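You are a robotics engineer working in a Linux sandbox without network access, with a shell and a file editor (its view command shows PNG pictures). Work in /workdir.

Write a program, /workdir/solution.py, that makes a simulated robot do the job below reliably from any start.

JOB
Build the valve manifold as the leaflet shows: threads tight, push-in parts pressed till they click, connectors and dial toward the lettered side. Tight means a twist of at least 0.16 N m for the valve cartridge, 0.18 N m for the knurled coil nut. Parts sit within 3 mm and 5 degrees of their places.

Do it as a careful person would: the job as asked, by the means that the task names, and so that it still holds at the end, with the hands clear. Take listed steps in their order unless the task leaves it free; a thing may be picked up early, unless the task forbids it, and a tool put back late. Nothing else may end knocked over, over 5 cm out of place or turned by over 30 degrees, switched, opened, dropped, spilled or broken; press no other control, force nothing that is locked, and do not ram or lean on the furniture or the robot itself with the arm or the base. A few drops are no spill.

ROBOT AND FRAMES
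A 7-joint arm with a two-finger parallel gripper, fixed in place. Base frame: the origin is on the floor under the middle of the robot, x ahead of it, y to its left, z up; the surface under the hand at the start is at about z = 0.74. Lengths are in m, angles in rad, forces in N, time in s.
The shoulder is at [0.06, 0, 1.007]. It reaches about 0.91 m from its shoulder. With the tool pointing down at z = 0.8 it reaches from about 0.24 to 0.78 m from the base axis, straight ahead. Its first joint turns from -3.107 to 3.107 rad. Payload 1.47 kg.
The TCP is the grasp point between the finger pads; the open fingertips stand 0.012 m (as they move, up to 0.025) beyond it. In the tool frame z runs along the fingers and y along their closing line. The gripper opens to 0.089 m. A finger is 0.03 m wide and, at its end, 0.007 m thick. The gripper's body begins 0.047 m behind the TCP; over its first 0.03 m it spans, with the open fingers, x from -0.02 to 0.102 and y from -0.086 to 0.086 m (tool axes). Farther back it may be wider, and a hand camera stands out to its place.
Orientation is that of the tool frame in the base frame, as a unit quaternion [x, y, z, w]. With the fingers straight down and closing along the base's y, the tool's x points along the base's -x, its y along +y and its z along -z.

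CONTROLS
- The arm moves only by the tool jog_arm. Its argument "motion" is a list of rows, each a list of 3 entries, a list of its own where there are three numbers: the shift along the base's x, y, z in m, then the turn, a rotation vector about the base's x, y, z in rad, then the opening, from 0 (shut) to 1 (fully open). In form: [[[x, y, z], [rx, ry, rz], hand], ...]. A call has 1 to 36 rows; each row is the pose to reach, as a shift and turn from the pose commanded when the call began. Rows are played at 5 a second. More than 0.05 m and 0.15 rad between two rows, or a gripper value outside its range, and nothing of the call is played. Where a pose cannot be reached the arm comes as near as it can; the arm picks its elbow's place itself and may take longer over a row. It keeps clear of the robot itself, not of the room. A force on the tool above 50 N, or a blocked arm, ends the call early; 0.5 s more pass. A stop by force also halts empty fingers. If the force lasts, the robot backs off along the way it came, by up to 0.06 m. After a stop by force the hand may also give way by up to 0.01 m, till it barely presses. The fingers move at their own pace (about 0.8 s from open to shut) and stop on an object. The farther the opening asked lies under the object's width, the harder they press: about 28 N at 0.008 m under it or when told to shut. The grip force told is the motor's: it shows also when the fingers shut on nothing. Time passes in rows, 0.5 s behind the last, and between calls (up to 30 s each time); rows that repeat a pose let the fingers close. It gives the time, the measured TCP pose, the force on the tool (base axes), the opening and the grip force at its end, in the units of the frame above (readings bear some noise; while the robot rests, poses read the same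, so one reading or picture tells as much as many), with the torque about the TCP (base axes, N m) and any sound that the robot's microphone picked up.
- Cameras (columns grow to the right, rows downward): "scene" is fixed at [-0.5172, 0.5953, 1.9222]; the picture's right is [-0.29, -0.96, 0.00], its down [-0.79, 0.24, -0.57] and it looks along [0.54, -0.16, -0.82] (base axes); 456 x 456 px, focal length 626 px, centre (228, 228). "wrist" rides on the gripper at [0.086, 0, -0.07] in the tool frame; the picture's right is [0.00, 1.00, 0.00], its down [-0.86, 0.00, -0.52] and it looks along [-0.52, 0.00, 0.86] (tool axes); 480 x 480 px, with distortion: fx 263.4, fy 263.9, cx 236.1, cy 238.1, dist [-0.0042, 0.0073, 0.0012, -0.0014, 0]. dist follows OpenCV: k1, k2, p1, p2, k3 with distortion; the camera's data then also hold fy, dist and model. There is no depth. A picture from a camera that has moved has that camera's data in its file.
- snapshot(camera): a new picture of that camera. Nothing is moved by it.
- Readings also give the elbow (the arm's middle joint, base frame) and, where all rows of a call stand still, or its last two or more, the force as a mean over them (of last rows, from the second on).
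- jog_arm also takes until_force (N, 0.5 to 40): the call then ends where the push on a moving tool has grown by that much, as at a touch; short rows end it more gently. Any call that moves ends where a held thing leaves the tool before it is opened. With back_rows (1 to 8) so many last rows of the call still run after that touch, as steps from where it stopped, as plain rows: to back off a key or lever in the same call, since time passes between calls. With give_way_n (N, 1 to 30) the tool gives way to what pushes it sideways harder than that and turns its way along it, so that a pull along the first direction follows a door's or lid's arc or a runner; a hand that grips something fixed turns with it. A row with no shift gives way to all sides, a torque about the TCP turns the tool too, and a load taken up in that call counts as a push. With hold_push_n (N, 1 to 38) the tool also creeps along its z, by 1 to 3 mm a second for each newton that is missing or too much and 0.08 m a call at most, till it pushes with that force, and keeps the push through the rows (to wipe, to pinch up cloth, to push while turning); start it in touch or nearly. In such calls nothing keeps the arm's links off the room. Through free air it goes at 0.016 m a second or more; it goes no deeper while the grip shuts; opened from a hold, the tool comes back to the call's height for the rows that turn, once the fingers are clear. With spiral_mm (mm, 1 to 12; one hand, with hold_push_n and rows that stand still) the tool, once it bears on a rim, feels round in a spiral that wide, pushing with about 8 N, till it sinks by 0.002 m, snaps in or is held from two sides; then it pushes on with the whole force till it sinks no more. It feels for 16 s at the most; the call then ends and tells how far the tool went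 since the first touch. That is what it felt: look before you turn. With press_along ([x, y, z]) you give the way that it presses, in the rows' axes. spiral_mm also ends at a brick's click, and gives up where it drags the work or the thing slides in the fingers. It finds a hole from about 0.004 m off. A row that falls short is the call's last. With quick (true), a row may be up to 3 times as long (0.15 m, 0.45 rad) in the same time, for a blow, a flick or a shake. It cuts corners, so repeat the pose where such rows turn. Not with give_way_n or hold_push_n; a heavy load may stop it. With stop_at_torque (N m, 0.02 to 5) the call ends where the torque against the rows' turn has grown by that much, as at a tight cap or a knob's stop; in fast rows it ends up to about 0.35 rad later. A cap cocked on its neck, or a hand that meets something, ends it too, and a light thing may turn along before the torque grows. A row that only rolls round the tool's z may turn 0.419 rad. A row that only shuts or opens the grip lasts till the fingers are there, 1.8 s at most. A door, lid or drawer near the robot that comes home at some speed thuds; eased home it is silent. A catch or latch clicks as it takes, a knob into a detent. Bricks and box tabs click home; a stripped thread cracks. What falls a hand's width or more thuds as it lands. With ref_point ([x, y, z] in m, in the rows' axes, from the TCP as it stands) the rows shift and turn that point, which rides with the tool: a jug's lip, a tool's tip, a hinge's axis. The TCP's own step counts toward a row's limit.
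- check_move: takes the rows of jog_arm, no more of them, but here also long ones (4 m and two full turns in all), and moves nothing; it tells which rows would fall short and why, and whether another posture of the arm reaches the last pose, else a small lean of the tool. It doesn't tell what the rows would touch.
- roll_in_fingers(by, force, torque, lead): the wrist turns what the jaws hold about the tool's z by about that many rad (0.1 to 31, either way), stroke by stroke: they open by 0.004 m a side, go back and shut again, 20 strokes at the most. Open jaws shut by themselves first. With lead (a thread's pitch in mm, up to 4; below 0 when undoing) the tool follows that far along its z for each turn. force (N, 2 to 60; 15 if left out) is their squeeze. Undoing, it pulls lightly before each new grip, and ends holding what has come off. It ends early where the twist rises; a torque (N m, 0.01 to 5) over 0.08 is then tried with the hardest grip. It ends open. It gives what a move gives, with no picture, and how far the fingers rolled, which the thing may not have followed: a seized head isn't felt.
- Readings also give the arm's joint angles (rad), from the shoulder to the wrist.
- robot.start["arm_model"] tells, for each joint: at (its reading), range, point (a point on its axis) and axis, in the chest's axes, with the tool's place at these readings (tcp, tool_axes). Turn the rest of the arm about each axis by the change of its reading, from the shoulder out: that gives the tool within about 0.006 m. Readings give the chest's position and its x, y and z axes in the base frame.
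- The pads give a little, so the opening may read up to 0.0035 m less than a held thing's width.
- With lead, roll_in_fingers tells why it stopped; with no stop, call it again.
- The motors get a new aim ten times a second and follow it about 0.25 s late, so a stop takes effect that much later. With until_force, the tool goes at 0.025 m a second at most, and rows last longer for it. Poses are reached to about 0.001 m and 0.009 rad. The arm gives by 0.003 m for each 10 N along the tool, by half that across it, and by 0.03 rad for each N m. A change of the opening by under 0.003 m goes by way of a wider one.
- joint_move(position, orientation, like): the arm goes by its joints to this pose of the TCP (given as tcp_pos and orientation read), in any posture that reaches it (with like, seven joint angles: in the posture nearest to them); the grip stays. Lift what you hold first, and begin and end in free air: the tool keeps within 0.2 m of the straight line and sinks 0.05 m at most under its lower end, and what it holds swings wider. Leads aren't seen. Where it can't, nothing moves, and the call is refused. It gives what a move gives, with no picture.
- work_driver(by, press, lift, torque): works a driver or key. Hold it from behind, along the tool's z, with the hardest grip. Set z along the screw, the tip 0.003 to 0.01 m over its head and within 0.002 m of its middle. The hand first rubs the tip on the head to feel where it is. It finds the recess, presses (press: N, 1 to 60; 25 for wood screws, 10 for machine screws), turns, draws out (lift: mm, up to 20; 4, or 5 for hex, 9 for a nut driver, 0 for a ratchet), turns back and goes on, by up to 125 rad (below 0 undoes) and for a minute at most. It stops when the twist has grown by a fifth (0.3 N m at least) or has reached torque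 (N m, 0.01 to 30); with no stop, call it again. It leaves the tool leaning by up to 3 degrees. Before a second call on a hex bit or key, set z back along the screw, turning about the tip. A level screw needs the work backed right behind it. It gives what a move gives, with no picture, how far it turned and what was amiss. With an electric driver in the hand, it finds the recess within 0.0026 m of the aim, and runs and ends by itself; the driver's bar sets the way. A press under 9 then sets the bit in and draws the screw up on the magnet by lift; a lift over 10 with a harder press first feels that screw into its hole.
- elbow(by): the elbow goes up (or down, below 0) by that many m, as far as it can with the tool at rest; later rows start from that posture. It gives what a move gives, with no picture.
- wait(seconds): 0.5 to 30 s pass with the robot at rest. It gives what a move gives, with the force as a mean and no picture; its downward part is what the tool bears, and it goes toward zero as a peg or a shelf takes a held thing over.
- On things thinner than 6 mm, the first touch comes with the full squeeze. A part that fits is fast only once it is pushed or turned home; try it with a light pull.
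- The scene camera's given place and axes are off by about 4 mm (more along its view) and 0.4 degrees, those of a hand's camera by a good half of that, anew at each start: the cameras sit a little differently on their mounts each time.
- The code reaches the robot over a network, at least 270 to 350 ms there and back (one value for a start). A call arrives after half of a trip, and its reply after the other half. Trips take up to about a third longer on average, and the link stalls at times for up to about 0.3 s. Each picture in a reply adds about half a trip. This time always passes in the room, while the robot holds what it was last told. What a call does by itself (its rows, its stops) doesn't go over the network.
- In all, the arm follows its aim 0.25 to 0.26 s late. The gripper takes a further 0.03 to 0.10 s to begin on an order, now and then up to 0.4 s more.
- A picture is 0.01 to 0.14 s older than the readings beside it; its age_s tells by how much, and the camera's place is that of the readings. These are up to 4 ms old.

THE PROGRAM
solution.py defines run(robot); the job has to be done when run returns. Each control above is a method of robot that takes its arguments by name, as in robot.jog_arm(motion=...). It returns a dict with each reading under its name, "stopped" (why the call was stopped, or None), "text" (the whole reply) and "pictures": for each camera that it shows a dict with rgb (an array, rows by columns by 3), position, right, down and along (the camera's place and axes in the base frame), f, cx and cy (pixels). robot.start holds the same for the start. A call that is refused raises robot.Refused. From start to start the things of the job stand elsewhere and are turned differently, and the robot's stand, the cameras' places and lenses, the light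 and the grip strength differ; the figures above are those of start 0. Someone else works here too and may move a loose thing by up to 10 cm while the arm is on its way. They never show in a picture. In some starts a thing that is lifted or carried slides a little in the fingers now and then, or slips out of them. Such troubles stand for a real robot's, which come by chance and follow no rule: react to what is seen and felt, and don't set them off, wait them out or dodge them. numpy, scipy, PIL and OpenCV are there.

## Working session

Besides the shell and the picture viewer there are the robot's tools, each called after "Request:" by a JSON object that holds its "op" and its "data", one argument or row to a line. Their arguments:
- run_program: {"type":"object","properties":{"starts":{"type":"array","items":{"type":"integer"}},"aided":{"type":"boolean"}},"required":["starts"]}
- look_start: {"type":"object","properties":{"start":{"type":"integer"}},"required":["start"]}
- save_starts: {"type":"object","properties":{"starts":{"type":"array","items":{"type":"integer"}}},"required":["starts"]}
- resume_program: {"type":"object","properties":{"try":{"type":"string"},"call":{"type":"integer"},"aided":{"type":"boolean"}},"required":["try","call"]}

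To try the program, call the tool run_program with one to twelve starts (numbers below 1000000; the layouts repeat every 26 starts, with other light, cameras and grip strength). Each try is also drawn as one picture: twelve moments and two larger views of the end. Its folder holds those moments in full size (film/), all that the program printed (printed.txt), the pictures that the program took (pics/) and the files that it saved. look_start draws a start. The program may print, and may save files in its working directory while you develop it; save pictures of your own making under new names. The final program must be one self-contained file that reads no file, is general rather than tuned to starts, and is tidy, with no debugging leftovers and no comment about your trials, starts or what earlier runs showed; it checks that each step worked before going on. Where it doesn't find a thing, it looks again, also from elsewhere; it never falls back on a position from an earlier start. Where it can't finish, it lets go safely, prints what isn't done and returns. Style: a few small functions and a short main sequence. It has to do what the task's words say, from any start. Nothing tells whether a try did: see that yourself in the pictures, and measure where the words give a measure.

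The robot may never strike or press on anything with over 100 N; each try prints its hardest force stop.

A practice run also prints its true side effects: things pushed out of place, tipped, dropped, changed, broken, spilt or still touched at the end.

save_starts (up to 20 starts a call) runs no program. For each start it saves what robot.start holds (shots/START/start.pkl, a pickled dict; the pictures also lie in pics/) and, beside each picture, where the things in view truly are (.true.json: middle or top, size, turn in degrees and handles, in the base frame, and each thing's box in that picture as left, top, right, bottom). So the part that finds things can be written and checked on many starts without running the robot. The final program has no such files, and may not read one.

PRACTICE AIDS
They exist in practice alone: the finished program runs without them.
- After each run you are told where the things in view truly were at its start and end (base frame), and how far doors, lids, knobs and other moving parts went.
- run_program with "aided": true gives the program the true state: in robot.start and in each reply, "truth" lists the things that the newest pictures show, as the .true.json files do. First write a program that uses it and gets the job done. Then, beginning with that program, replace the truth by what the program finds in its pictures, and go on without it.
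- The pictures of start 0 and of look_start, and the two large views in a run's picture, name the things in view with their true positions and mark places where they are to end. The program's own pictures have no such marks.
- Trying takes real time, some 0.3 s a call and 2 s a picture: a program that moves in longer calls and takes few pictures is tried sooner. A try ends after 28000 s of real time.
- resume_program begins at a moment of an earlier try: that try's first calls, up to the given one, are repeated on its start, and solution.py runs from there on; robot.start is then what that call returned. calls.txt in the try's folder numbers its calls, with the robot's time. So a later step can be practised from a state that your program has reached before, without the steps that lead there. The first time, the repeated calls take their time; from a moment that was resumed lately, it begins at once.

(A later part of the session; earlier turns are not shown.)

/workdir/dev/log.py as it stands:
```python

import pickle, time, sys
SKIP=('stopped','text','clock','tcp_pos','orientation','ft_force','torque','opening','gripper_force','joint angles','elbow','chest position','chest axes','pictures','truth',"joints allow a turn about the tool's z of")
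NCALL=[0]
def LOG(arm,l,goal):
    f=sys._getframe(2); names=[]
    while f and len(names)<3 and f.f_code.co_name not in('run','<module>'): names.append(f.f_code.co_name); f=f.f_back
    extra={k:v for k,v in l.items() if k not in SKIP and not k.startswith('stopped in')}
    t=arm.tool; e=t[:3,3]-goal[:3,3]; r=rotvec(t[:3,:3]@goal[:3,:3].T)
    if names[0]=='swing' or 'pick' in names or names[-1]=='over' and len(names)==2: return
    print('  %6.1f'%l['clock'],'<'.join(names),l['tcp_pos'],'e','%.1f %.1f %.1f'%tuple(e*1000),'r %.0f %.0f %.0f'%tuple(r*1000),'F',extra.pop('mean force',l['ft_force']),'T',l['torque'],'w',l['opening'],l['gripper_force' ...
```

```bash
cd /workdir; ls -la . dev; cat dev/mk.sh; cat dev/a_head.py; cat dev/a_i_shapes.py
```

```text
.:
total 64
drwxr-xr-x  8 agent agent  4096 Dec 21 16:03 .
drwxr-xr-x 22 root  root   4096 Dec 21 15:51 ..
drwxr-xr-x  2 agent agent  4096 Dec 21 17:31 dev
drwxr-xr-x  2 agent agent  4096 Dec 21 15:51 pics
drwxr-xr-x 25 agent agent  4096 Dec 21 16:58 runs
drwxr-xr-x 42 agent agent  4096 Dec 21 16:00 shots
-rw-r--r--  1 agent agent 30796 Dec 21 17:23 solution.py
drwxr-xr-x  3 agent agent  4096 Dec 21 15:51 start0
drwxr-xr-x  2 agent agent  4096 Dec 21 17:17 tmp

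dev:
total 176
drwxr-xr-x 2 agent agent  4096 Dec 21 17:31 .
drwxr-xr-x 8 agent agent  4096 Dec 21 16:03 ..
-rw-r--r-- 1 agent agent  2190 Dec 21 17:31 a_head.py
-rw-r--r-- 1 agent agent  6811 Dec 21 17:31 a_i_shapes.py
-rw-r--r-- 1 agent agent  6212 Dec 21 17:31 b_arm.py
-rw-r--r-- 1 agent agent  4137 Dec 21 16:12 ba.py
-rw-r--r-- 1 agent agent  3324 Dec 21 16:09 base.py
-rw-r--r-- 1 agent agent  5504 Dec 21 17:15 c_view.py
-rw-r--r-- 1 agent agent 29834 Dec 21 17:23 core.py
-rw-r--r-- 1 agent agent 11966 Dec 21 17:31 d_sight.py
-rw-r--r-- 1 agent agent  2451 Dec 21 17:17 data.py
-rw-r--r-- 1 agent agent  1214 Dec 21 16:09 e1.py
-rw-r--r-- 1 agent agent  1603 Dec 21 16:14 e2.py
-rw-r--r-- 1 agent agent  2349 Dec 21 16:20 e3.py
-rw-r--r-- 1 agent agent  1202 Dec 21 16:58 e4.py
-rw-r--r-- 1 agent agent  1901 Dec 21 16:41 eh.py
-rw-r--r-- 1 agent agent  8094 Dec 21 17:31 f_plan.py
-rw-r--r-- 1 agent agent   962 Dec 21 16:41 log.py
-rwxr-xr-x 1 agent agent   152 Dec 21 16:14 mk.sh
-rw-r--r-- 1 agent agent  2476 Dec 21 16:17 t1.py
-rw-r--r-- 1 agent agent   844 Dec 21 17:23 t10.py
-rw-r--r-- 1 agent agent  1169 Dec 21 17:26 t11.py
-rw-r--r-- 1 agent agent   849 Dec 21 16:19 t2.py
-rw-r--r-- 1 agent agent  1177 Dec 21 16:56 t3.py
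-rw-r--r-- 1 agent agent  1127 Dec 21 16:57 t4.py
-rw-r--r-- 1 agent agent  1278 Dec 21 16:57 t5.py
-rw-r--r-- 1 agent agent  3459 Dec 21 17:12 t6.py
-rw-r--r-- 1 agent agent  1102 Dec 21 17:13 t7.py
-rw-r--r-- 1 agent agent   688 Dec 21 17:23 t8.py
-rw-r--r-- 1 agent agent  1268 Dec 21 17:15 t9.py
#!/bin/bash
cd /workdir; cat dev/[a-d]_*.py > dev/core.py; cat dev/[f-z]_*.py >> dev/core.py 2>/dev/null; cat dev/core.py dev/log.py "$@" > solution.py
import itertools
import re
from collections import namedtuple

import cv2
import numpy as np
from scipy.optimize import least_squares
from scipy.spatial import ConvexHull, cKDTree
from scipy.spatial.transform import Rotation

UP = np.array([0.0, 0.0, 1.0])
BENCH = 0.74                    # height of the bench
DECK = BENCH + 0.042            # height of the block's top
SHOULDER = np.array([0.06, 0.0, 1.007])
FULL_OPEN = 0.0887
HIGH = 0.93                     # height of the TCP on its way from place to place

# The block's bores as x, y, radius. Its x runs along the lettered side, its y away from it.
BORES = np.array([[-92, 0, 6.5], [-46, 0, 6.5], [0, 0, 6.5], [46, 0, 8], [92, 0, 8],
                  [-78, 62, 9.8], [-2, 62, 9.8], [78, 62, 6]]) / 1000


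class Trouble(Exception):
    """A step did not work out."""


# ---------------------------------------------------------------- geometry

def spin(vector):
    return cv2.Rodrigues(np.asarray(vector, float))[0]


def rotvec(matrix):
    return Rotation.from_matrix(matrix).as_rotvec()


def pose(position=(0, 0, 0), rotation=np.eye(3)):
    matrix = np.eye(4)
    matrix[:3, :3], matrix[:3, 3] = rotation, position
    return matrix


def flat_pose(x, y, z, yaw):
    return pose((x, y, z), spin(UP * yaw))


def moved(frame, shift):
    return pose(shift) @ frame


def apply(frame, points):
    return np.asarray(points) @ frame[:3, :3].T + frame[:3, 3]


def distance(a, b):
    return np.linalg.norm(np.subtract(a, b), axis=-1)


def tool_pose(reply):
    return pose(reply["tcp_pos"], Rotation.from_quat(reply["orientation"]).as_matrix())


def wrap(angle):
    return (angle + np.pi) % (2 * np.pi) - np.pi


def heading(angle):
    return np.array([np.cos(angle), np.sin(angle), 0.0])


def yaw_of(frame):
    return np.arctan2(-frame[0, 1], frame[1, 1])


def bearing(point):
    return np.arctan2(point[1] - SHOULDER[1], point[0] - SHOULDER[0])


def reach_of(point):
    return distance(point[:2], SHOULDER[:2])


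def hand_axes(yaw, lean=0.0):
    """Fingers down with the camera toward yaw; a positive lean raises the camera's side."""
    return spin(UP * yaw) @ spin([0, -lean, 0]) @ np.diag([1.0, -1.0, -1.0])


# ---------------------------------------------------------------- shapes

BLUE, RED, GREEN, BRASS, GAUZE, BLACK, GREY, STEEL, CREAM, BAND, ORANGE = range(11)    # BLUE is the bench's


def rod(radius, low, high, sides=16):
    """Corners of a rod along z, from measures in mm."""
    turns = np.arange(sides) * 2 * np.pi / sides
    return np.array([[radius * np.cos(t), radius * np.sin(t), z] for z in {low, high} for t in turns]) / 1000


def box(xs, ys, zs):
    """Points on the edges of a box, from its limits in mm."""
    lines = [np.linspace(a, b, 2 + int(abs(b - a) // 40)) for a, b in (xs, ys, zs)]
    return np.array([p for p in itertools.product(*lines)
                     if sum(v in (line[0], line[-1]) for v, line in zip(p, lines)) >= 2]) / 1000


def dial(radius, back, front):
    """A round of the gauge's case, whose dial looks along x."""
    return rod(radius, back, front, 24)[:, [2, 0, 1]] + [0, 0, 0.044]


def skin(corners, gap=0.003):
    """Points all over the outside of a convex solid."""
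    points = []
    for a, b, c in corners[ConvexHull(corners).simplices]:
        count = int(max(np.linalg.norm(b - a), np.linalg.norm(c - a), np.linalg.norm(c - b)) / gap) + 2
        i, j = np.triu_indices(count)
        points.append(a + np.outer(i, b - a) / (count - 1) + np.outer(count - 1 - j, c - a) / (count - 1))
    points = np.vstack(points)
    return points[np.unique(np.round(points / gap * 1.3), axis=0, return_index=True)[1]]


class Shape:
    """Convex solids as (colour, corners, marks...); a mark is a flat patch (colour, corners) on its solid.

    The origin is at the middle of the foot. The rests are the ways in which the thing can lie,
    as (tilt, turn about its own axis) in degrees.
    """

    def __init__(self, *solids, rests=((0, 0),), gap=0.003):
        self.solids = solids
        self.corners = np.vstack([solid[1] for solid in solids])
        self.middles = np.array([solid[1].mean(0) for solid in solids])
        self.middle = (self.corners.min(0) + self.corners.max(0)) / 2
        self.radius = np.linalg.norm(self.corners - self.middle, axis=1).max()
        self.skin = np.vstack([skin(solid[1], gap) for solid in solids])
        self.rests = [spin([0, np.radians(tilt), 0]) @ spin(UP * np.radians(turn)) for tilt, turn in rests]


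ANY_WAY = ((0, 0), (90, 0), (180, 0))
SHAPES = {
    "block": Shape((STEEL, box((-114, 114), (-20, 88), (-42, 0)),
                    *[(BLACK, rod(1000 * r, 0, 0) + [x, y, 0]) for x, y, r in BORES]), gap=0.004),
    "rack": Shape((GREY, box((-134, 134), (-60, 60), (0, 24)), (CREAM, box((-134, 134), (-60, 60), (24, 24)))),
                  gap=0.004),
    "leaflet": Shape((CREAM, np.vstack([box((-212, 212), (-2, 2), (0, 302)) @ spin([0.47, 0, 0]),
                                        box((-212, 212), (0, 180), (0, 1))])), gap=0.008),
    "strainer": Shape((GAUZE, rod(8, 0, 16)), (BRASS, rod(8.2, 16, 18), (GAUZE, rod(5.5, 18, 18))), rests=ANY_WAY),
    "poppet": Shape((STEEL, rod(5.8, 0, 3)), (BLACK, rod(6.5, 3, 5.5)), (STEEL, rod(6.8, 5.5, 22)), rests=ANY_WAY),
    "cartridge": Shape((STEEL, rod(8.5, 0, 3.5)), (BLACK, rod(9, 3.5, 6)), (STEEL, rod(9, 6, 17)),
                       (BRASS, rod(15, 17, 29, 6)), (STEEL, rod(7, 29, 67)), (STEEL, rod(4, 67, 76)),
                       rests=((0, 0), (99, 90))),
    "bung": Shape((BRASS, rod(7, 0, 3)), (BLACK, rod(7.5, 3, 5.5)), (BRASS, rod(7.3, 5.5, 10)),
                  (BRASS, rod(10.4, 10, 24)), rests=ANY_WAY),
    "stopper": Shape((RED, rod(5.7, 0, 9)), (RED, rod(9.4, 9, 23)), rests=ANY_WAY),
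    "coil": Shape((BLACK, rod(19, 0, 19, 24)), (BAND, rod(19, 19, 32, 24)), (BLACK, rod(18.7, 32, 40, 24)),
                  (BLACK, box((13, 48), (-13, 13), (0, 16))), (STEEL, box((30, 39), (-6.5, 6.5), (16, 26))),
                  rests=((0, 0), (180, 0), (90, 80), (90, -80))),
    "nut": Shape((GREEN, rod(14, 0, 15, 20), (BLACK, rod(4.5, 15, 15)), (BLACK, rod(4.5, 0, 0))),
                 rests=((0, 0), (90, 0))),
    "connector": Shape((GREY, box((-13, 13), (-13, 13), (0, 26)),
                        *[(ORANGE, box((x, x), (-11, 11), (16, 20))) for x in (-13, 13)]),
                       (BLACK, rod(7.3, 26, 35)), rests=((0, 0), (90, 0), (90, 90), (180, 0))),
    "gauge": Shape((BRASS, rod(5, 0, 12)), (BRASS, rod(8, 12, 23, 6)),
                   (BLACK, dial(22, -10.5, 10.5), (CREAM, dial(19.5, 10.5, 10.5))),
                   rests=((0, 0), (90, 180), (90, 0), (67, 90), (67, -90))),
}


class Thing:
    def __init__(self, kind, frame):
        self.kind, self.shape, self.frame = kind, SHAPES[kind], frame
        self.middle = apply(frame, self.shape.middle)
        self.upright = frame[2, 2] > 0.98

    def skin(self):
        return apply(self.frame, self.shape.skin)

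    def nudged(self, shift, turn=0.0):
        """The thing shifted, and turned about the upright through its middle."""
        rotation = spin(UP * turn)
        return Thing(self.kind, pose(self.middle + shift - rotation @ self.middle, rotation) @ self.frame)

    def hides(self, point, eye):
        skin = self.skin()
        nearest = skin[np.linalg.norm(skin - point, axis=1).argmin()]
        return self.kind == "leaflet" or (nearest - point) @ (eye - nearest) > 0


def resting(kind, rest, x, y, yaw, level=BENCH):
    """The thing lying in this way on a surface, with its middle over x, y."""
    shape, rotation = SHAPES[kind], spin(UP * yaw) @ rest
    middle = rotation @ shape.middle
    return Thing(kind, pose((x - middle[0], y - middle[1], level - (shape.corners @ rotation[2]).min()), rotation))


def tip_reach(width):
    """How far the fingertips stand beyond the TCP at this opening."""
    return np.sqrt(0.055 ** 2 - (width / 2 - 0.009) ** 2) - 0.030


def hand_boxes(width, play=0.0):
    """Fingers, links, body, camera and wrist as boxes (low, high) in the tool frame; the fingers may open by play."""
    inner, outer, tip = width / 2, width / 2 + play, tip_reach(width)
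    finger = np.array([[(-0.015, inner, -0.047), (0.015, outer + 0.008, tip)],
                       [(-0.015, inner, -0.047), (0.015, outer + 0.016, tip - 0.005)],
                       [(-0.019, inner, -0.047), (0.019, outer + 0.036, tip - 0.043)]])
    other = finger.copy()
    other[..., 1] = -finger[:, ::-1, 1]
    side = max(0.068, outer + 0.042)
    return np.vstack([finger, other, [[(-0.020, -side, -0.077), (0.030, side, -0.047)],
                                      [(-0.042, -0.068, -0.160), (0.042, 0.068, -0.077)],
                                      [(0.000, -0.030, -0.160), (0.104, 0.030, -0.044)],
                                      [(-0.060, -0.060, -0.310), (0.060, 0.060, -0.160)]]])


def box_corners(boxes):
    return np.array([list(itertools.product(*np.transpose(limits))) for limits in boxes])
```

```bash
cd /workdir; cat dev/b_arm.py; cat dev/c_view.py; cat dev/log.py
```

```text
# ---------------------------------------------------------------- arm

class Arm:
    """Moves the tool by absolute poses and keeps the latest readings."""

    def __init__(self, robot):
        self.robot, self.model = robot, robot.start["arm_model"]
        self.chest = np.array(robot.start["chest position"])
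        self.reply, self.aim = robot.start, tool_pose(robot.start)
        self.width = FULL_OPEN      # the opening asked for
        self.load = 0.0             # the width of what is held

    @property
    def tool(self):
        return tool_pose(self.reply)

    def chain(self, angles):
        """The tool's pose and the joints' points and axes at these joint angles."""
        frame, points, axes = pose(self.chest), [], []
        for point, axis, turn in zip(self.model["point"], self.model["axis"], angles - self.model["at"]):
            points.append(apply(frame, point))
            axes.append(frame[:3, :3] @ axis)
            rotation = spin(np.multiply(axis, turn))
            frame = frame @ pose(point - rotation @ point, rotation)
        tool = frame @ pose(self.model["tcp"], np.transpose(self.model["tool_axes"]))
        return tool, np.array(points), np.array(axes)

    def posture(self, goal):
        """Joint angles for this pose with the elbow up, or None if it is not in easy reach."""
        wrist = apply(goal, (0, 0, -0.247))
        if not 0.17 < reach_of(wrist) < 0.78:
            return None
        toward = bearing(wrist)
        angles = np.array([toward, 0.4, 0, 1.8, 0, 0.9, wrap(toward - yaw_of(goal) + np.pi)])
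        free = [0, 1, 3, 4, 5, 6]
        for _ in range(25):
            tool, points, axes = self.chain(angles)
            error = np.r_[goal[:3, 3] - tool[:3, 3], cv2.Rodrigues(goal[:3, :3] @ tool[:3, :3].T)[0].ravel()]
            if np.abs(error).max() < 1e-3:
                angles[6] = wrap(angles[6])
                low, high = np.transpose(self.model["range"])
                easy = np.all((angles > low + 0.15) & (angles < high - 0.15)) and 0.42 < angles[3] < 2.9
                return angles if easy and abs(angles[5]) > 0.2 else None
            jacobian = np.vstack([np.cross(axes, tool[:3, 3] - points).T, axes.T])[:, free]
            step = np.linalg.solve(jacobian.T @ jacobian + 1e-4 * np.eye(6), jacobian.T @ error)
            angles[free] += step * min(1, 0.4 / np.abs(step).max())
        return None

    def note(self, reply, goal=None):
        """Takes in a move's reply; the goal is given where the move was to end there."""
        short = reply["stopped"] or any("out of reach" in key for key in reply)
        self.reply = reply
        self.aim = self.tool if short or goal is None else goal
        LOG(self, reply, goal)
        if self.load and (reply["opening"] < self.load - 0.004 or "left" in (reply["stopped"] or "")):
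            self.load = 0.0
            raise Trouble("the part slipped out of the fingers")
        return reply

    def jog(self, goal=None, step=0.04, rest=0, **feel):
        """Goes straight to the goal in rows of this step, then rests for some rows."""
        goal = self.aim if goal is None else goal
        shift, turn = goal[:3, 3] - self.aim[:3, 3], rotvec(goal[:3, :3] @ self.aim[:3, :3].T)
        count = int(np.clip(np.ceil(max(np.linalg.norm(shift) / step, np.linalg.norm(turn) / 0.13)), 1, 36 - rest))
        shares = np.minimum(np.arange(1, count + rest + 1) / count, 1)
        rows = [[(shift * s).tolist(), (turn * s).tolist(), self.width / FULL_OPEN] for s in shares]
        reply = self.note(self.robot.jog_arm(motion=rows, **feel), None if "hold_push_n" in feel else goal)
        if not feel and (reply["stopped"] or distance(self.tool[:3, 3], goal[:3, 3]) > 0.015):
            raise Trouble("a move fell short")
        return reply

    def grip(self, width):
        self.width, self.load = min(width, FULL_OPEN), 0.0
        return self.jog()["opening"]

    def rise(self, by, step=0.04):
        self.jog(moved(self.aim, UP * by), step)

    def settle_at(self, goal):
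        """Goes to the goal and takes out what is left of the error."""
        self.jog(goal, 0.02, rest=2)
        error = goal[:3, 3] - self.tool[:3, 3]
        if np.linalg.norm(error) > 0.0007:
            self.jog(moved(self.aim, error), rest=1)

    def feel_down(self, by, force=5.0):
        """Goes down by so much or till it touches; tells how much of the way was left."""
        level = self.tool[2, 3] - by
        self.jog(moved(self.aim, -UP * by), 0.004, until_force=force)
        return self.tool[2, 3] - level

    def swing(self, goal):
        """Goes to a high goal by the joints, which also brings the elbow back up; a long way is taken in stages."""
        start, end = np.array(self.reply["joint angles"]), self.posture(goal)
        if end is None:
            raise Trouble("a place is out of reach")
        count = int(np.abs((end - start)[[0, 4, 5]] / (0.9, 0.7, 0.7)).max()) + 1
        for angles in np.linspace(start, end, count + 1)[1:]:
            stage = goal if np.allclose(angles, end) else lifted(self.chain(angles)[0])
            quaternion = Rotation.from_matrix(stage[:3, :3]).as_quat()
            self.note(self.robot.joint_move(position=stage[:3, 3].tolist(), orientation=quaternion.tolist(),
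                                            like=angles.tolist()), stage)

    def travel(self, goal):
        """Goes up, in toward the robot, round, out and down to the goal."""
        for stage in (lifted(self.aim), drawn_in(self.aim)):
            if distance(stage[:3, 3], self.aim[:3, 3]) > 0.004:
                self.jog(stage)
        self.swing(drawn_in(goal))
        for stage in (lifted(goal), goal):
            if distance(stage[:3, 3], self.aim[:3, 3]) > 0.001:
                self.jog(stage)


def lifted(tool):
    """The pose raised to where the hand and its load pass over everything on the bench."""
    return moved(tool, UP * max(0.0, HIGH + 0.04 * np.hypot(*tool[:2, 2]) - tool[2, 3]))


def drawn_in(tool):
    """The lifted pose, drawn in so far that the hand passes in front of the leaflet."""
    return moved(lifted(tool), -heading(bearing(tool[:3, 3])) * max(0.0, reach_of(tool[:3, 3]) - 0.6))


# ---------------------------------------------------------------- pictures

class View:
    """A picture freed of distortion, with its camera's place corrected by the mount's error."""

    def __init__(self, picture, mount=np.zeros(6)):
        self.lens = np.array([[picture["f"], 0, picture["cx"]],
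                              [0, picture.get("fy", picture["f"]), picture["cy"]], [0, 0, 1]])
        height, width = picture["rgb"].shape[:2]
        maps = cv2.initUndistortRectifyMap(self.lens, np.array(picture.get("dist", np.zeros(5))), None,
                                           self.lens, (width, height), cv2.CV_32F)
        self.rgb = cv2.remap(picture["rgb"], *maps, cv2.INTER_CUBIC, borderMode=cv2.BORDER_REPLICATE).astype(np.float32)
        axes = np.transpose([picture["right"], picture["down"], picture["along"]])
        self.told = pose(picture["position"], Rotation.from_matrix(axes).as_matrix())
        self.remount(mount)

    def remount(self, mount):
        self.frame = self.told @ pose(mount[:3], spin(mount[3:]))
        self.eye = self.frame[:3, 3]
        self.matrix = self.frame[:3, :3] @ self.lens.T

    def pixels(self, points):
        rays = (points - self.eye) @ self.matrix
        return rays[..., :2] / np.maximum(rays[..., 2:], 1e-3)

    def on_plane(self, pixels, height):
        pixels = np.asarray(pixels, float)
        rays = np.concatenate([pixels, np.ones_like(pixels[..., :1])], -1) @ np.linalg.inv(self.matrix)
        return self.eye + rays * (height - self.eye[2]) / rays[..., 2:]

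    def sample(self, image, points):
        """The image's values at a two-dimensional array of points in space."""
        pixels = self.pixels(points).astype(np.float32)
        return cv2.remap(image, pixels[..., 0], pixels[..., 1], cv2.INTER_LINEAR)


def grid(frame, xs, ys):
    x, y = np.meshgrid(xs, ys)
    return apply(frame, np.dstack([x, y, 0 * x]))


# ---------------------------------------------------------------- the block

def dark_spots(view):
    """Middles of the round dark spots of about a bore's size at the height of the block's top."""
    span = np.arange(-0.4, 0.4, 0.001)
    points = grid(pose(view.on_plane((240, 160), DECK)), span, span)
    grey = view.sample(view.rgb[..., 1], points)
    around = cv2.morphologyEx(grey, cv2.MORPH_CLOSE, np.ones((25, 25), np.uint8))
    _, _, stats, middles = cv2.connectedComponentsWithStats((grey < 0.75 * around).astype(np.uint8))
    return np.array([points[round(v), round(u), :2] for (_, _, w, h, area), (u, v) in zip(stats, middles)
                     if 8 <= min(w, h) and max(w, h) <= min(25, 1.4 * min(w, h)) and area > 0.5 * w * h])


def match_bores(spots):
    """The block's pose if its pattern of bores is among these spots."""
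    best, found = 5.5, None
    spots, bores = spots.reshape(-1, 2) @ [1, 1j], BORES[:, :2] @ [1, 1j]
    for a, b in itertools.permutations(spots, 2):
        for i, j in ((0, 4), (5, 7), (1, 3)):
            turn = (b - a) / (bores[j] - bores[i])
            if abs(abs(turn) - 1) < 0.04:
                origin = a - turn * bores[i]
                misses = np.abs((origin + turn * bores)[:, None] - spots).min(1)
                score = np.clip(1.5 - misses / 0.004, 0, 1).sum()
                if score > best:
                    best, found = score, flat_pose(origin.real, origin.imag, DECK, np.angle(turn))
    return found


def bore_rims(view, block, bores, reach):
    """For each bore in sight, the pixels at which the picture turns from dark to light around it."""
    turns = np.linspace(0, 2 * np.pi, 36, endpoint=False)
    spokes = np.c_[np.cos(turns), np.sin(turns), 0 * turns]
    rims = []
    for index in bores:
        x, y, radius = BORES[index]
        radii = radius + np.linspace(-reach, reach, 41)
        points = apply(block, [x, y, 0] + spokes[:, None] * radii[:, None])
        pixels = view.pixels(points)
        if pixels.min() > 2 and pixels[..., 0].max() < 477 and pixels[..., 1].max() < 275:
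            rise = np.gradient(cv2.GaussianBlur(view.sample(view.rgb[..., 1], points), (9, 1), 2), axis=1)
            rims.append((view, index, pixels[np.arange(len(turns)), rise.argmax(1)]))
    return rims


def rim_misses(rims, block):
    """How far, in mm, the rims' pixels lie from the bores of a block at this pose."""
    misses = [np.linalg.norm(view.on_plane(pixels, DECK) - apply(block, [*BORES[index, :2], 0]), axis=1)
              - BORES[index, 2] for view, index, pixels in rims]
    return 1000 * np.concatenate([miss - 0.8 * np.median(miss) for miss in misses])    # glare narrows a bore


def calibrate(views, block):
    """Finds the block's pose and the hand camera's mounting error from views from several sides."""
    def misses(values):
        for view in views:
            view.remount(values[3:])
        return np.r_[rim_misses(rims, flat_pose(*values[:2], DECK, values[2])), values[3:] * 100]

    values = np.r_[block[:2, 3], yaw_of(block), np.zeros(6)]
    seen = [match_bores(dark_spots(view)) for view in views]
    rims = [rim for view, at in zip(views, seen) if at is not None for rim in bore_rims(view, at, range(8), 0.003)]
    for _ in range(2):
        values = least_squares(misses, values, loss="soft_l1", f_scale=0.2, x_scale=1e-3).x
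        error = np.median(np.abs(misses(values)))
        block = flat_pose(*values[:2], DECK, values[2])
        rims = [rim for view in views for rim in bore_rims(view, block, range(8), 0.0015)]
    return block, values[3:], error


import pickle, time, sys
SKIP=('stopped','text','clock','tcp_pos','orientation','ft_force','torque','opening','gripper_force','joint angles','elbow','chest position','chest axes','pictures','truth',"joints allow a turn about the tool's z of")
NCALL=[0]
def LOG(arm,l,goal):
    f=sys._getframe(2); names=[]
    while f and len(names)<3 and f.f_code.co_name not in('run','<module>'): names.append(f.f_code.co_name); f=f.f_back
    extra={k:v for k,v in l.items() if k not in SKIP and not k.startswith('stopped in')}
    t=arm.tool; e=t[:3,3]-goal[:3,3]; r=rotvec(t[:3,:3]@goal[:3,:3].T)
    if names[0]=='swing' or 'pick' in names or names[-1]=='over' and len(names)==2: return
    print('  %6.1f'%l['clock'],'<'.join(names),l['tcp_pos'],'e','%.1f %.1f %.1f'%tuple(e*1000),'r %.0f %.0f %.0f'%tuple(r*1000),'F',extra.pop('mean force',l['ft_force']),'T',l['torque'],'w',l['opening'],l['gripper_force'],(l['stopped'] or '').split('; the commanded')[0],extra or '')
```

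```bash
cd /workdir; cat dev/d_sight.py
```

```text
# ---------------------------------------------------------------- finding things

# Each colour as a mixture of (share, three means, three spreads) of a pixel's
# log red/green, log blue/green and log green, taken relative to the bench around it.
COLOURS = {
    BLUE: [(0.87, 0.00, 0.00, 0.00, 0.021, 0.015, 0.09), (0.10, -0.01, 0.00, -0.41, 0.034, 0.022, 0.20),
           (0.03, -0.02, 0.01, -0.85, 0.050, 0.035, 0.30)],
    RED: [(0.64, 1.18, -0.24, -0.50, 0.110, 0.040, 0.18), (0.36, 0.98, -0.15, -0.72, 0.210, 0.060, 0.40)],
    GREEN: [(0.70, -0.40, -0.59, 0.18, 0.130, 0.110, 0.12), (0.30, -0.63, -0.51, -0.65, 0.180, 0.130, 0.35)],
    BRASS: [(0.42, 0.30, -0.65, 0.01, 0.050, 0.150, 0.42), (0.39, 0.44, -1.10, 0.14, 0.040, 0.170, 0.35),
            (0.19, 0.13, -0.41, -0.41, 0.060, 0.140, 0.20)],
    GAUZE: [(0.58, 0.25, -0.43, -0.91, 0.090, 0.160, 0.30), (0.42, 0.59, -1.24, -1.33, 0.100, 0.340, 0.37)],
    BLACK: [(0.60, 0.19, -0.16, -0.65, 0.032, 0.025, 0.28), (0.40, 0.07, -0.07, -1.25, 0.090, 0.080, 0.43)],
    GREY: [(0.56, 0.19, -0.17, 0.18, 0.028, 0.021, 0.22), (0.26, 0.13, -0.13, -0.30, 0.035, 0.028, 0.25),
           (0.18, 0.04, -0.06, -0.70, 0.044, 0.033, 0.28)],
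    STEEL: [(0.58, 0.19, -0.17, 0.30, 0.040, 0.030, 0.35), (0.24, 0.09, -0.10, -0.53, 0.057, 0.043, 0.46),
            (0.18, 0.00, -0.02, -0.41, 0.043, 0.028, 0.17)],
    CREAM: [(0.70, 0.24, -0.22, 0.69, 0.025, 0.018, 0.18), (0.30, 0.20, -0.19, 0.20, 0.040, 0.030, 0.35)],
    BAND: [(0.74, -0.26, 0.36, -0.81, 0.100, 0.085, 0.39), (0.26, -0.03, 0.08, -1.03, 0.100, 0.100, 0.42)],
    ORANGE: [(0.59, 0.29, -0.27, -0.35, 0.047, 0.049, 0.34), (0.41, 0.43, -0.44, -0.28, 0.061, 0.120, 0.29)],
}
FURNITURE = ("block", "rack", "leaflet")
PARTS = tuple(kind for kind in SHAPES if kind not in FURNITURE)


def colour_shades(rgb):
    """Log red/green, log blue/green and log green of each pixel, less those of the bench around it."""
    red, green, blue = np.log(np.maximum(cv2.GaussianBlur(rgb, (0, 0), 0.5), 0) + 8).transpose(2, 0, 1)
    shades = np.dstack([red - green, blue - green, green])
    bench = (shades[..., 0] < -0.2) & (shades[..., 1] > 0.03) & (shades[..., 2] > 3.7)
    if bench.mean() < 0.01:
        raise Trouble("the bench is not in sight")
    bench &= (np.abs(shades - np.median(shades[bench], 0)) < (0.09, 0.06, 0.6)).all(2)
    sums = cv2.resize(np.dstack([shades, bench]) * bench[..., None], (60, 60), interpolation=cv2.INTER_AREA)
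    sums = cv2.GaussianBlur(sums, (0, 0), 3) + 0.01 * sums.mean((0, 1))
    return shades - cv2.resize(sums[..., :3] / sums[..., 3:], shades.shape[1::-1])


def colour_evidence(shades):
    """How strongly each pixel speaks for each colour, from 0 to 100."""
    layers = []
    for mixture in map(np.float32, COLOURS.values()):
        density = sum(part[0] / part[4:].prod() * np.exp(np.square(shades - part[1:4]) @ (-0.5 / part[4:] ** 2))
                      for part in mixture)
        layers.append(np.minimum(20 * np.log1p(density), 100).astype(np.int8))
    return np.dstack(layers)


def draw(canvas, rays, label, corner=0, step=1):
    """Fills the outline of these rays, which are points times a view's matrix."""
    rays = rays[rays[:, 2] > 0.01]
    if len(rays):
        outline = ((rays[:, :2] / rays[:, 2:] - corner) * (16 / step)).astype(np.int32)
        cv2.fillConvexPoly(canvas, cv2.convexHull(outline), label, shift=4)


class Sight(View):
    """A view with the evidence for each colour, wherever the hand is not in the way."""

    def __init__(self, picture, reply, mount):
        super().__init__(picture, mount)
        self.shades = colour_shades(self.rgb)
        self.evidence = colour_evidence(self.shades)
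        hand = np.zeros(self.rgb.shape[:2], np.uint8)
        for corners in apply(tool_pose(reply), box_corners(hand_boxes(reply["opening"])[:7])):
            draw(hand, (corners - self.eye) @ self.matrix, 1)
        self.evidence[cv2.dilate(hand, np.ones((7, 7))) > 0] = 0

    def keep_to(self, outline):
        """Forgets all that is not seen against the bench with this outline."""
        inside = np.zeros(self.rgb.shape[:2], np.uint8)
        draw(inside, (outline - self.eye) @ self.matrix, 1)
        self.evidence[inside == 0] = 0


def bench_outline(sights):
    """Points along the edge of the bench, as far as it lies near the robot."""
    span = np.arange(-1.1, 1.1, 0.005)
    points = grid(pose(SHOULDER * [1, 1, 0] + UP * BENCH), span, span)
    blue = np.any([sight.sample(sight.evidence[..., BLUE].astype(np.uint8), points) > 90 for sight in sights], axis=0)
    _, labels, stats, _ = cv2.connectedComponentsWithStats(cv2.erode(blue.astype(np.uint8), np.ones((3, 3))))
    points = points[labels == 1 + stats[1:, cv2.CC_STAT_AREA].argmax()]
    corners = points[ConvexHull(points[:, :2]).vertices]
    return np.linspace(corners, np.roll(corners, -1, axis=0), 50, endpoint=False).transpose(1, 0, 2).reshape(-1, 3)


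class Patch:
    """A cut-out of a sight around a point. It tells how well a thing would fit in there among the known others."""

    def __init__(self, sight, others, point=None, radius=None):
        self.sight, size = sight, np.array(sight.rgb.shape[1::-1])
        self.corner, end, self.step = 0 * size, size, 1
        if point is not None:
            pixels = sight.pixels(box_corners([(point - radius, point + radius)])[0])
            self.corner, end = np.clip([pixels.min(0), pixels.max(0)], 0, size).astype(int)
            self.step = 1 + (end - self.corner).max() // 170
        evidence = sight.evidence[self.corner[1]:end[1]:self.step, self.corner[0]:end[0]:self.step].copy()
        self.seen = evidence.any(2)
        self.index = len(COLOURS) * np.arange(self.seen.size).reshape(self.seen.shape)
        known = np.full(self.seen.shape, -1, np.int8)
        for other in others if self.seen.any() else ():
            labels = self.render(other)
            if labels.any():
                known = np.where(labels, np.maximum(known, evidence.take(self.index + labels)), known)
                if point is not None and other.hides(point, sight.eye):
                    self.seen &= labels == 0
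        self.covered = known >= 0
        self.gain = (evidence - np.where(self.covered, known, evidence[..., BLUE])[..., None]) * self.seen[..., None]
        self.gain[..., BLUE] = 0

    def render(self, thing):
        """The thing's colour at each pixel."""
        canvas, shape, rotation = np.zeros(self.seen.shape, np.uint8), thing.shape, thing.frame[:3, :3]
        eye = (self.sight.eye - thing.frame[:3, 3]) @ rotation
        matrix = rotation.T @ self.sight.matrix
        for index in np.argsort(-np.square(shape.middles - eye).sum(1)):
            colour, corners, *marks = shape.solids[index]
            draw(canvas, (corners - eye) @ matrix, colour, self.corner, self.step)
            for colour, corners in marks:
                flat = np.ptp(corners, axis=0).argmin()
                if (eye - corners[0])[flat] * (corners[0] - shape.middles[index])[flat] > 0:
                    draw(canvas, (corners - eye) @ matrix, colour, self.corner, self.step)
        return canvas


def patches_at(sights, others, point, radius):
    return [patch for patch in (Patch(sight, others, point, radius) for sight in sights) if patch.seen.any()]


def score(thing, patches):
    return sum(patch.gain.take(patch.index + patch.render(thing)).sum() * patch.step ** 2 for patch in patches)


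def quality(thing, patches):
    """The mean gain over the thing's pixels: above 30 or so where it is there, below 0 where it is not."""
    area = sum(np.count_nonzero(patch.render(thing) * patch.seen) * patch.step ** 2 for patch in patches)
    return score(thing, patches) / max(area, 40)


def settle(thing, patches, step, last_step):
    """Shifts and turns the thing to where the patches show it best; gives its score too."""
    best = score(thing, patches)
    while step >= last_step:
        before = best
        for move in np.vstack([np.eye(3), -np.eye(3)]) * step:
            trial = thing.nudged(move * [1, 1, 0], 1.5 * move[2] / thing.shape.radius)
            if (value := score(trial, patches)) > best:
                best, thing = value, trial
        step /= 1 if best > before else 2
    return best, thing


def refit(thing, sights, others, step=0.002):
    """The thing where these sights show it best, or None if they do not show it about there."""
    patches = patches_at(sights, others, thing.middle, thing.shape.radius + 2 * step)
    thing = settle(thing, patches, step, 0.0002)[1]
    return thing if quality(thing, patches) > 22 else None


def identify(sight, pixel, sights, others, kinds, level):
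    """The thing of one of these kinds that best explains what is seen around this pixel, if any does."""
    def first(pairs, count):
        return sorted(pairs, key=lambda pair: -pair[0])[:count]

    point, radius = sight.on_plane(pixel, level + 0.015), 1.3 * max(SHAPES[kind].radius for kind in kinds) + 0.005
    patches, guesses = patches_at([sight], others, point, radius), []
    for kind in kinds:
        for rest in SHAPES[kind].rests:
            place = sight.on_plane(pixel, min(resting(kind, rest, 0, 0, 0, level).middle[2], level + 0.025))
            thing = resting(kind, rest, *place[:2], 0, level)
            turned = [thing.nudged(0, yaw) for yaw in np.arange(12) * np.pi / 6]
            guesses += first([(score(thing, patches), thing) for thing in turned], 2)
    guesses = [settle(thing, patches, thing.shape.radius / 5, thing.shape.radius / 11)
               for _, thing in first(guesses, 30)]
    patches = patches_at(sights, others, point, radius)
    guesses = [settle(thing, patches, thing.shape.radius / 8, 0.001)
               for _, thing in first([(score(thing, patches), thing) for _, thing in guesses], 8)]
    _, thing = max(guesses, key=lambda guess: guess[0] * (1 if guess[1].upright else 0.95))
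    return refit(thing, sights, others, thing.shape.radius / 12)


def blobs(sight, known, least, support):
    """The spots of some least area on the support that no known thing accounts for, as (pixels, middle pixel)."""
    patch, taken = Patch(sight, known), Patch(sight, [thing for thing in known if thing is not support]).covered
    if support:
        taken |= patch.render(support) == 0
    pitch = (sight.eye[2] - BENCH) / sight.lens[0, 0]
    strange = (patch.gain > 35).any(2) & (cv2.dilate(taken.astype(np.uint8), np.ones((5, 5))) == 0)
    strange = cv2.morphologyEx(strange.astype(np.uint8), cv2.MORPH_CLOSE, np.ones((3, 3)))
    strange = cv2.morphologyEx(strange, cv2.MORPH_OPEN, np.ones((1 + round(0.004 / pitch),) * 2))
    _, _, stats, middles = cv2.connectedComponentsWithStats(strange)
    return [(area, pixel) for area, pixel in zip(stats[1:, cv2.CC_STAT_AREA], middles[1:]) if area * pitch ** 2 > least]


def discover(sights, known, kinds, around, within, least=6e-5, support=None):
    """The things of these kinds that account for the blobs near a place, on the bench or on a support."""
    found, tried, level = [], [], support.skin()[:, 2].max() if support else BENCH
    for _ in range(3):
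        spots = [(*blob, sight) for sight in sights for blob in blobs(sight, known + found, least, support)]
        count = len(found)
        for _, pixel, sight in sorted(spots, key=lambda spot: -spot[0]):
            point = sight.on_plane(pixel, level + 0.015)
            taken = any(distance(sight.pixels(thing.skin()), pixel).min() < 6 for thing in found[count:])
            if distance(point[:2], around[:2]) < within and not taken and all(distance(point, p) > 0.008 for p in tried):
                tried.append(point)
                found += filter(None, [identify(sight, pixel, sights, known + found, kinds, level)])
        if len(found) == count:
            break
    for _ in range(len(found)):
        thing = found.pop(0)
        found += filter(None, [refit(thing, sights, known + found)])
    return found
```

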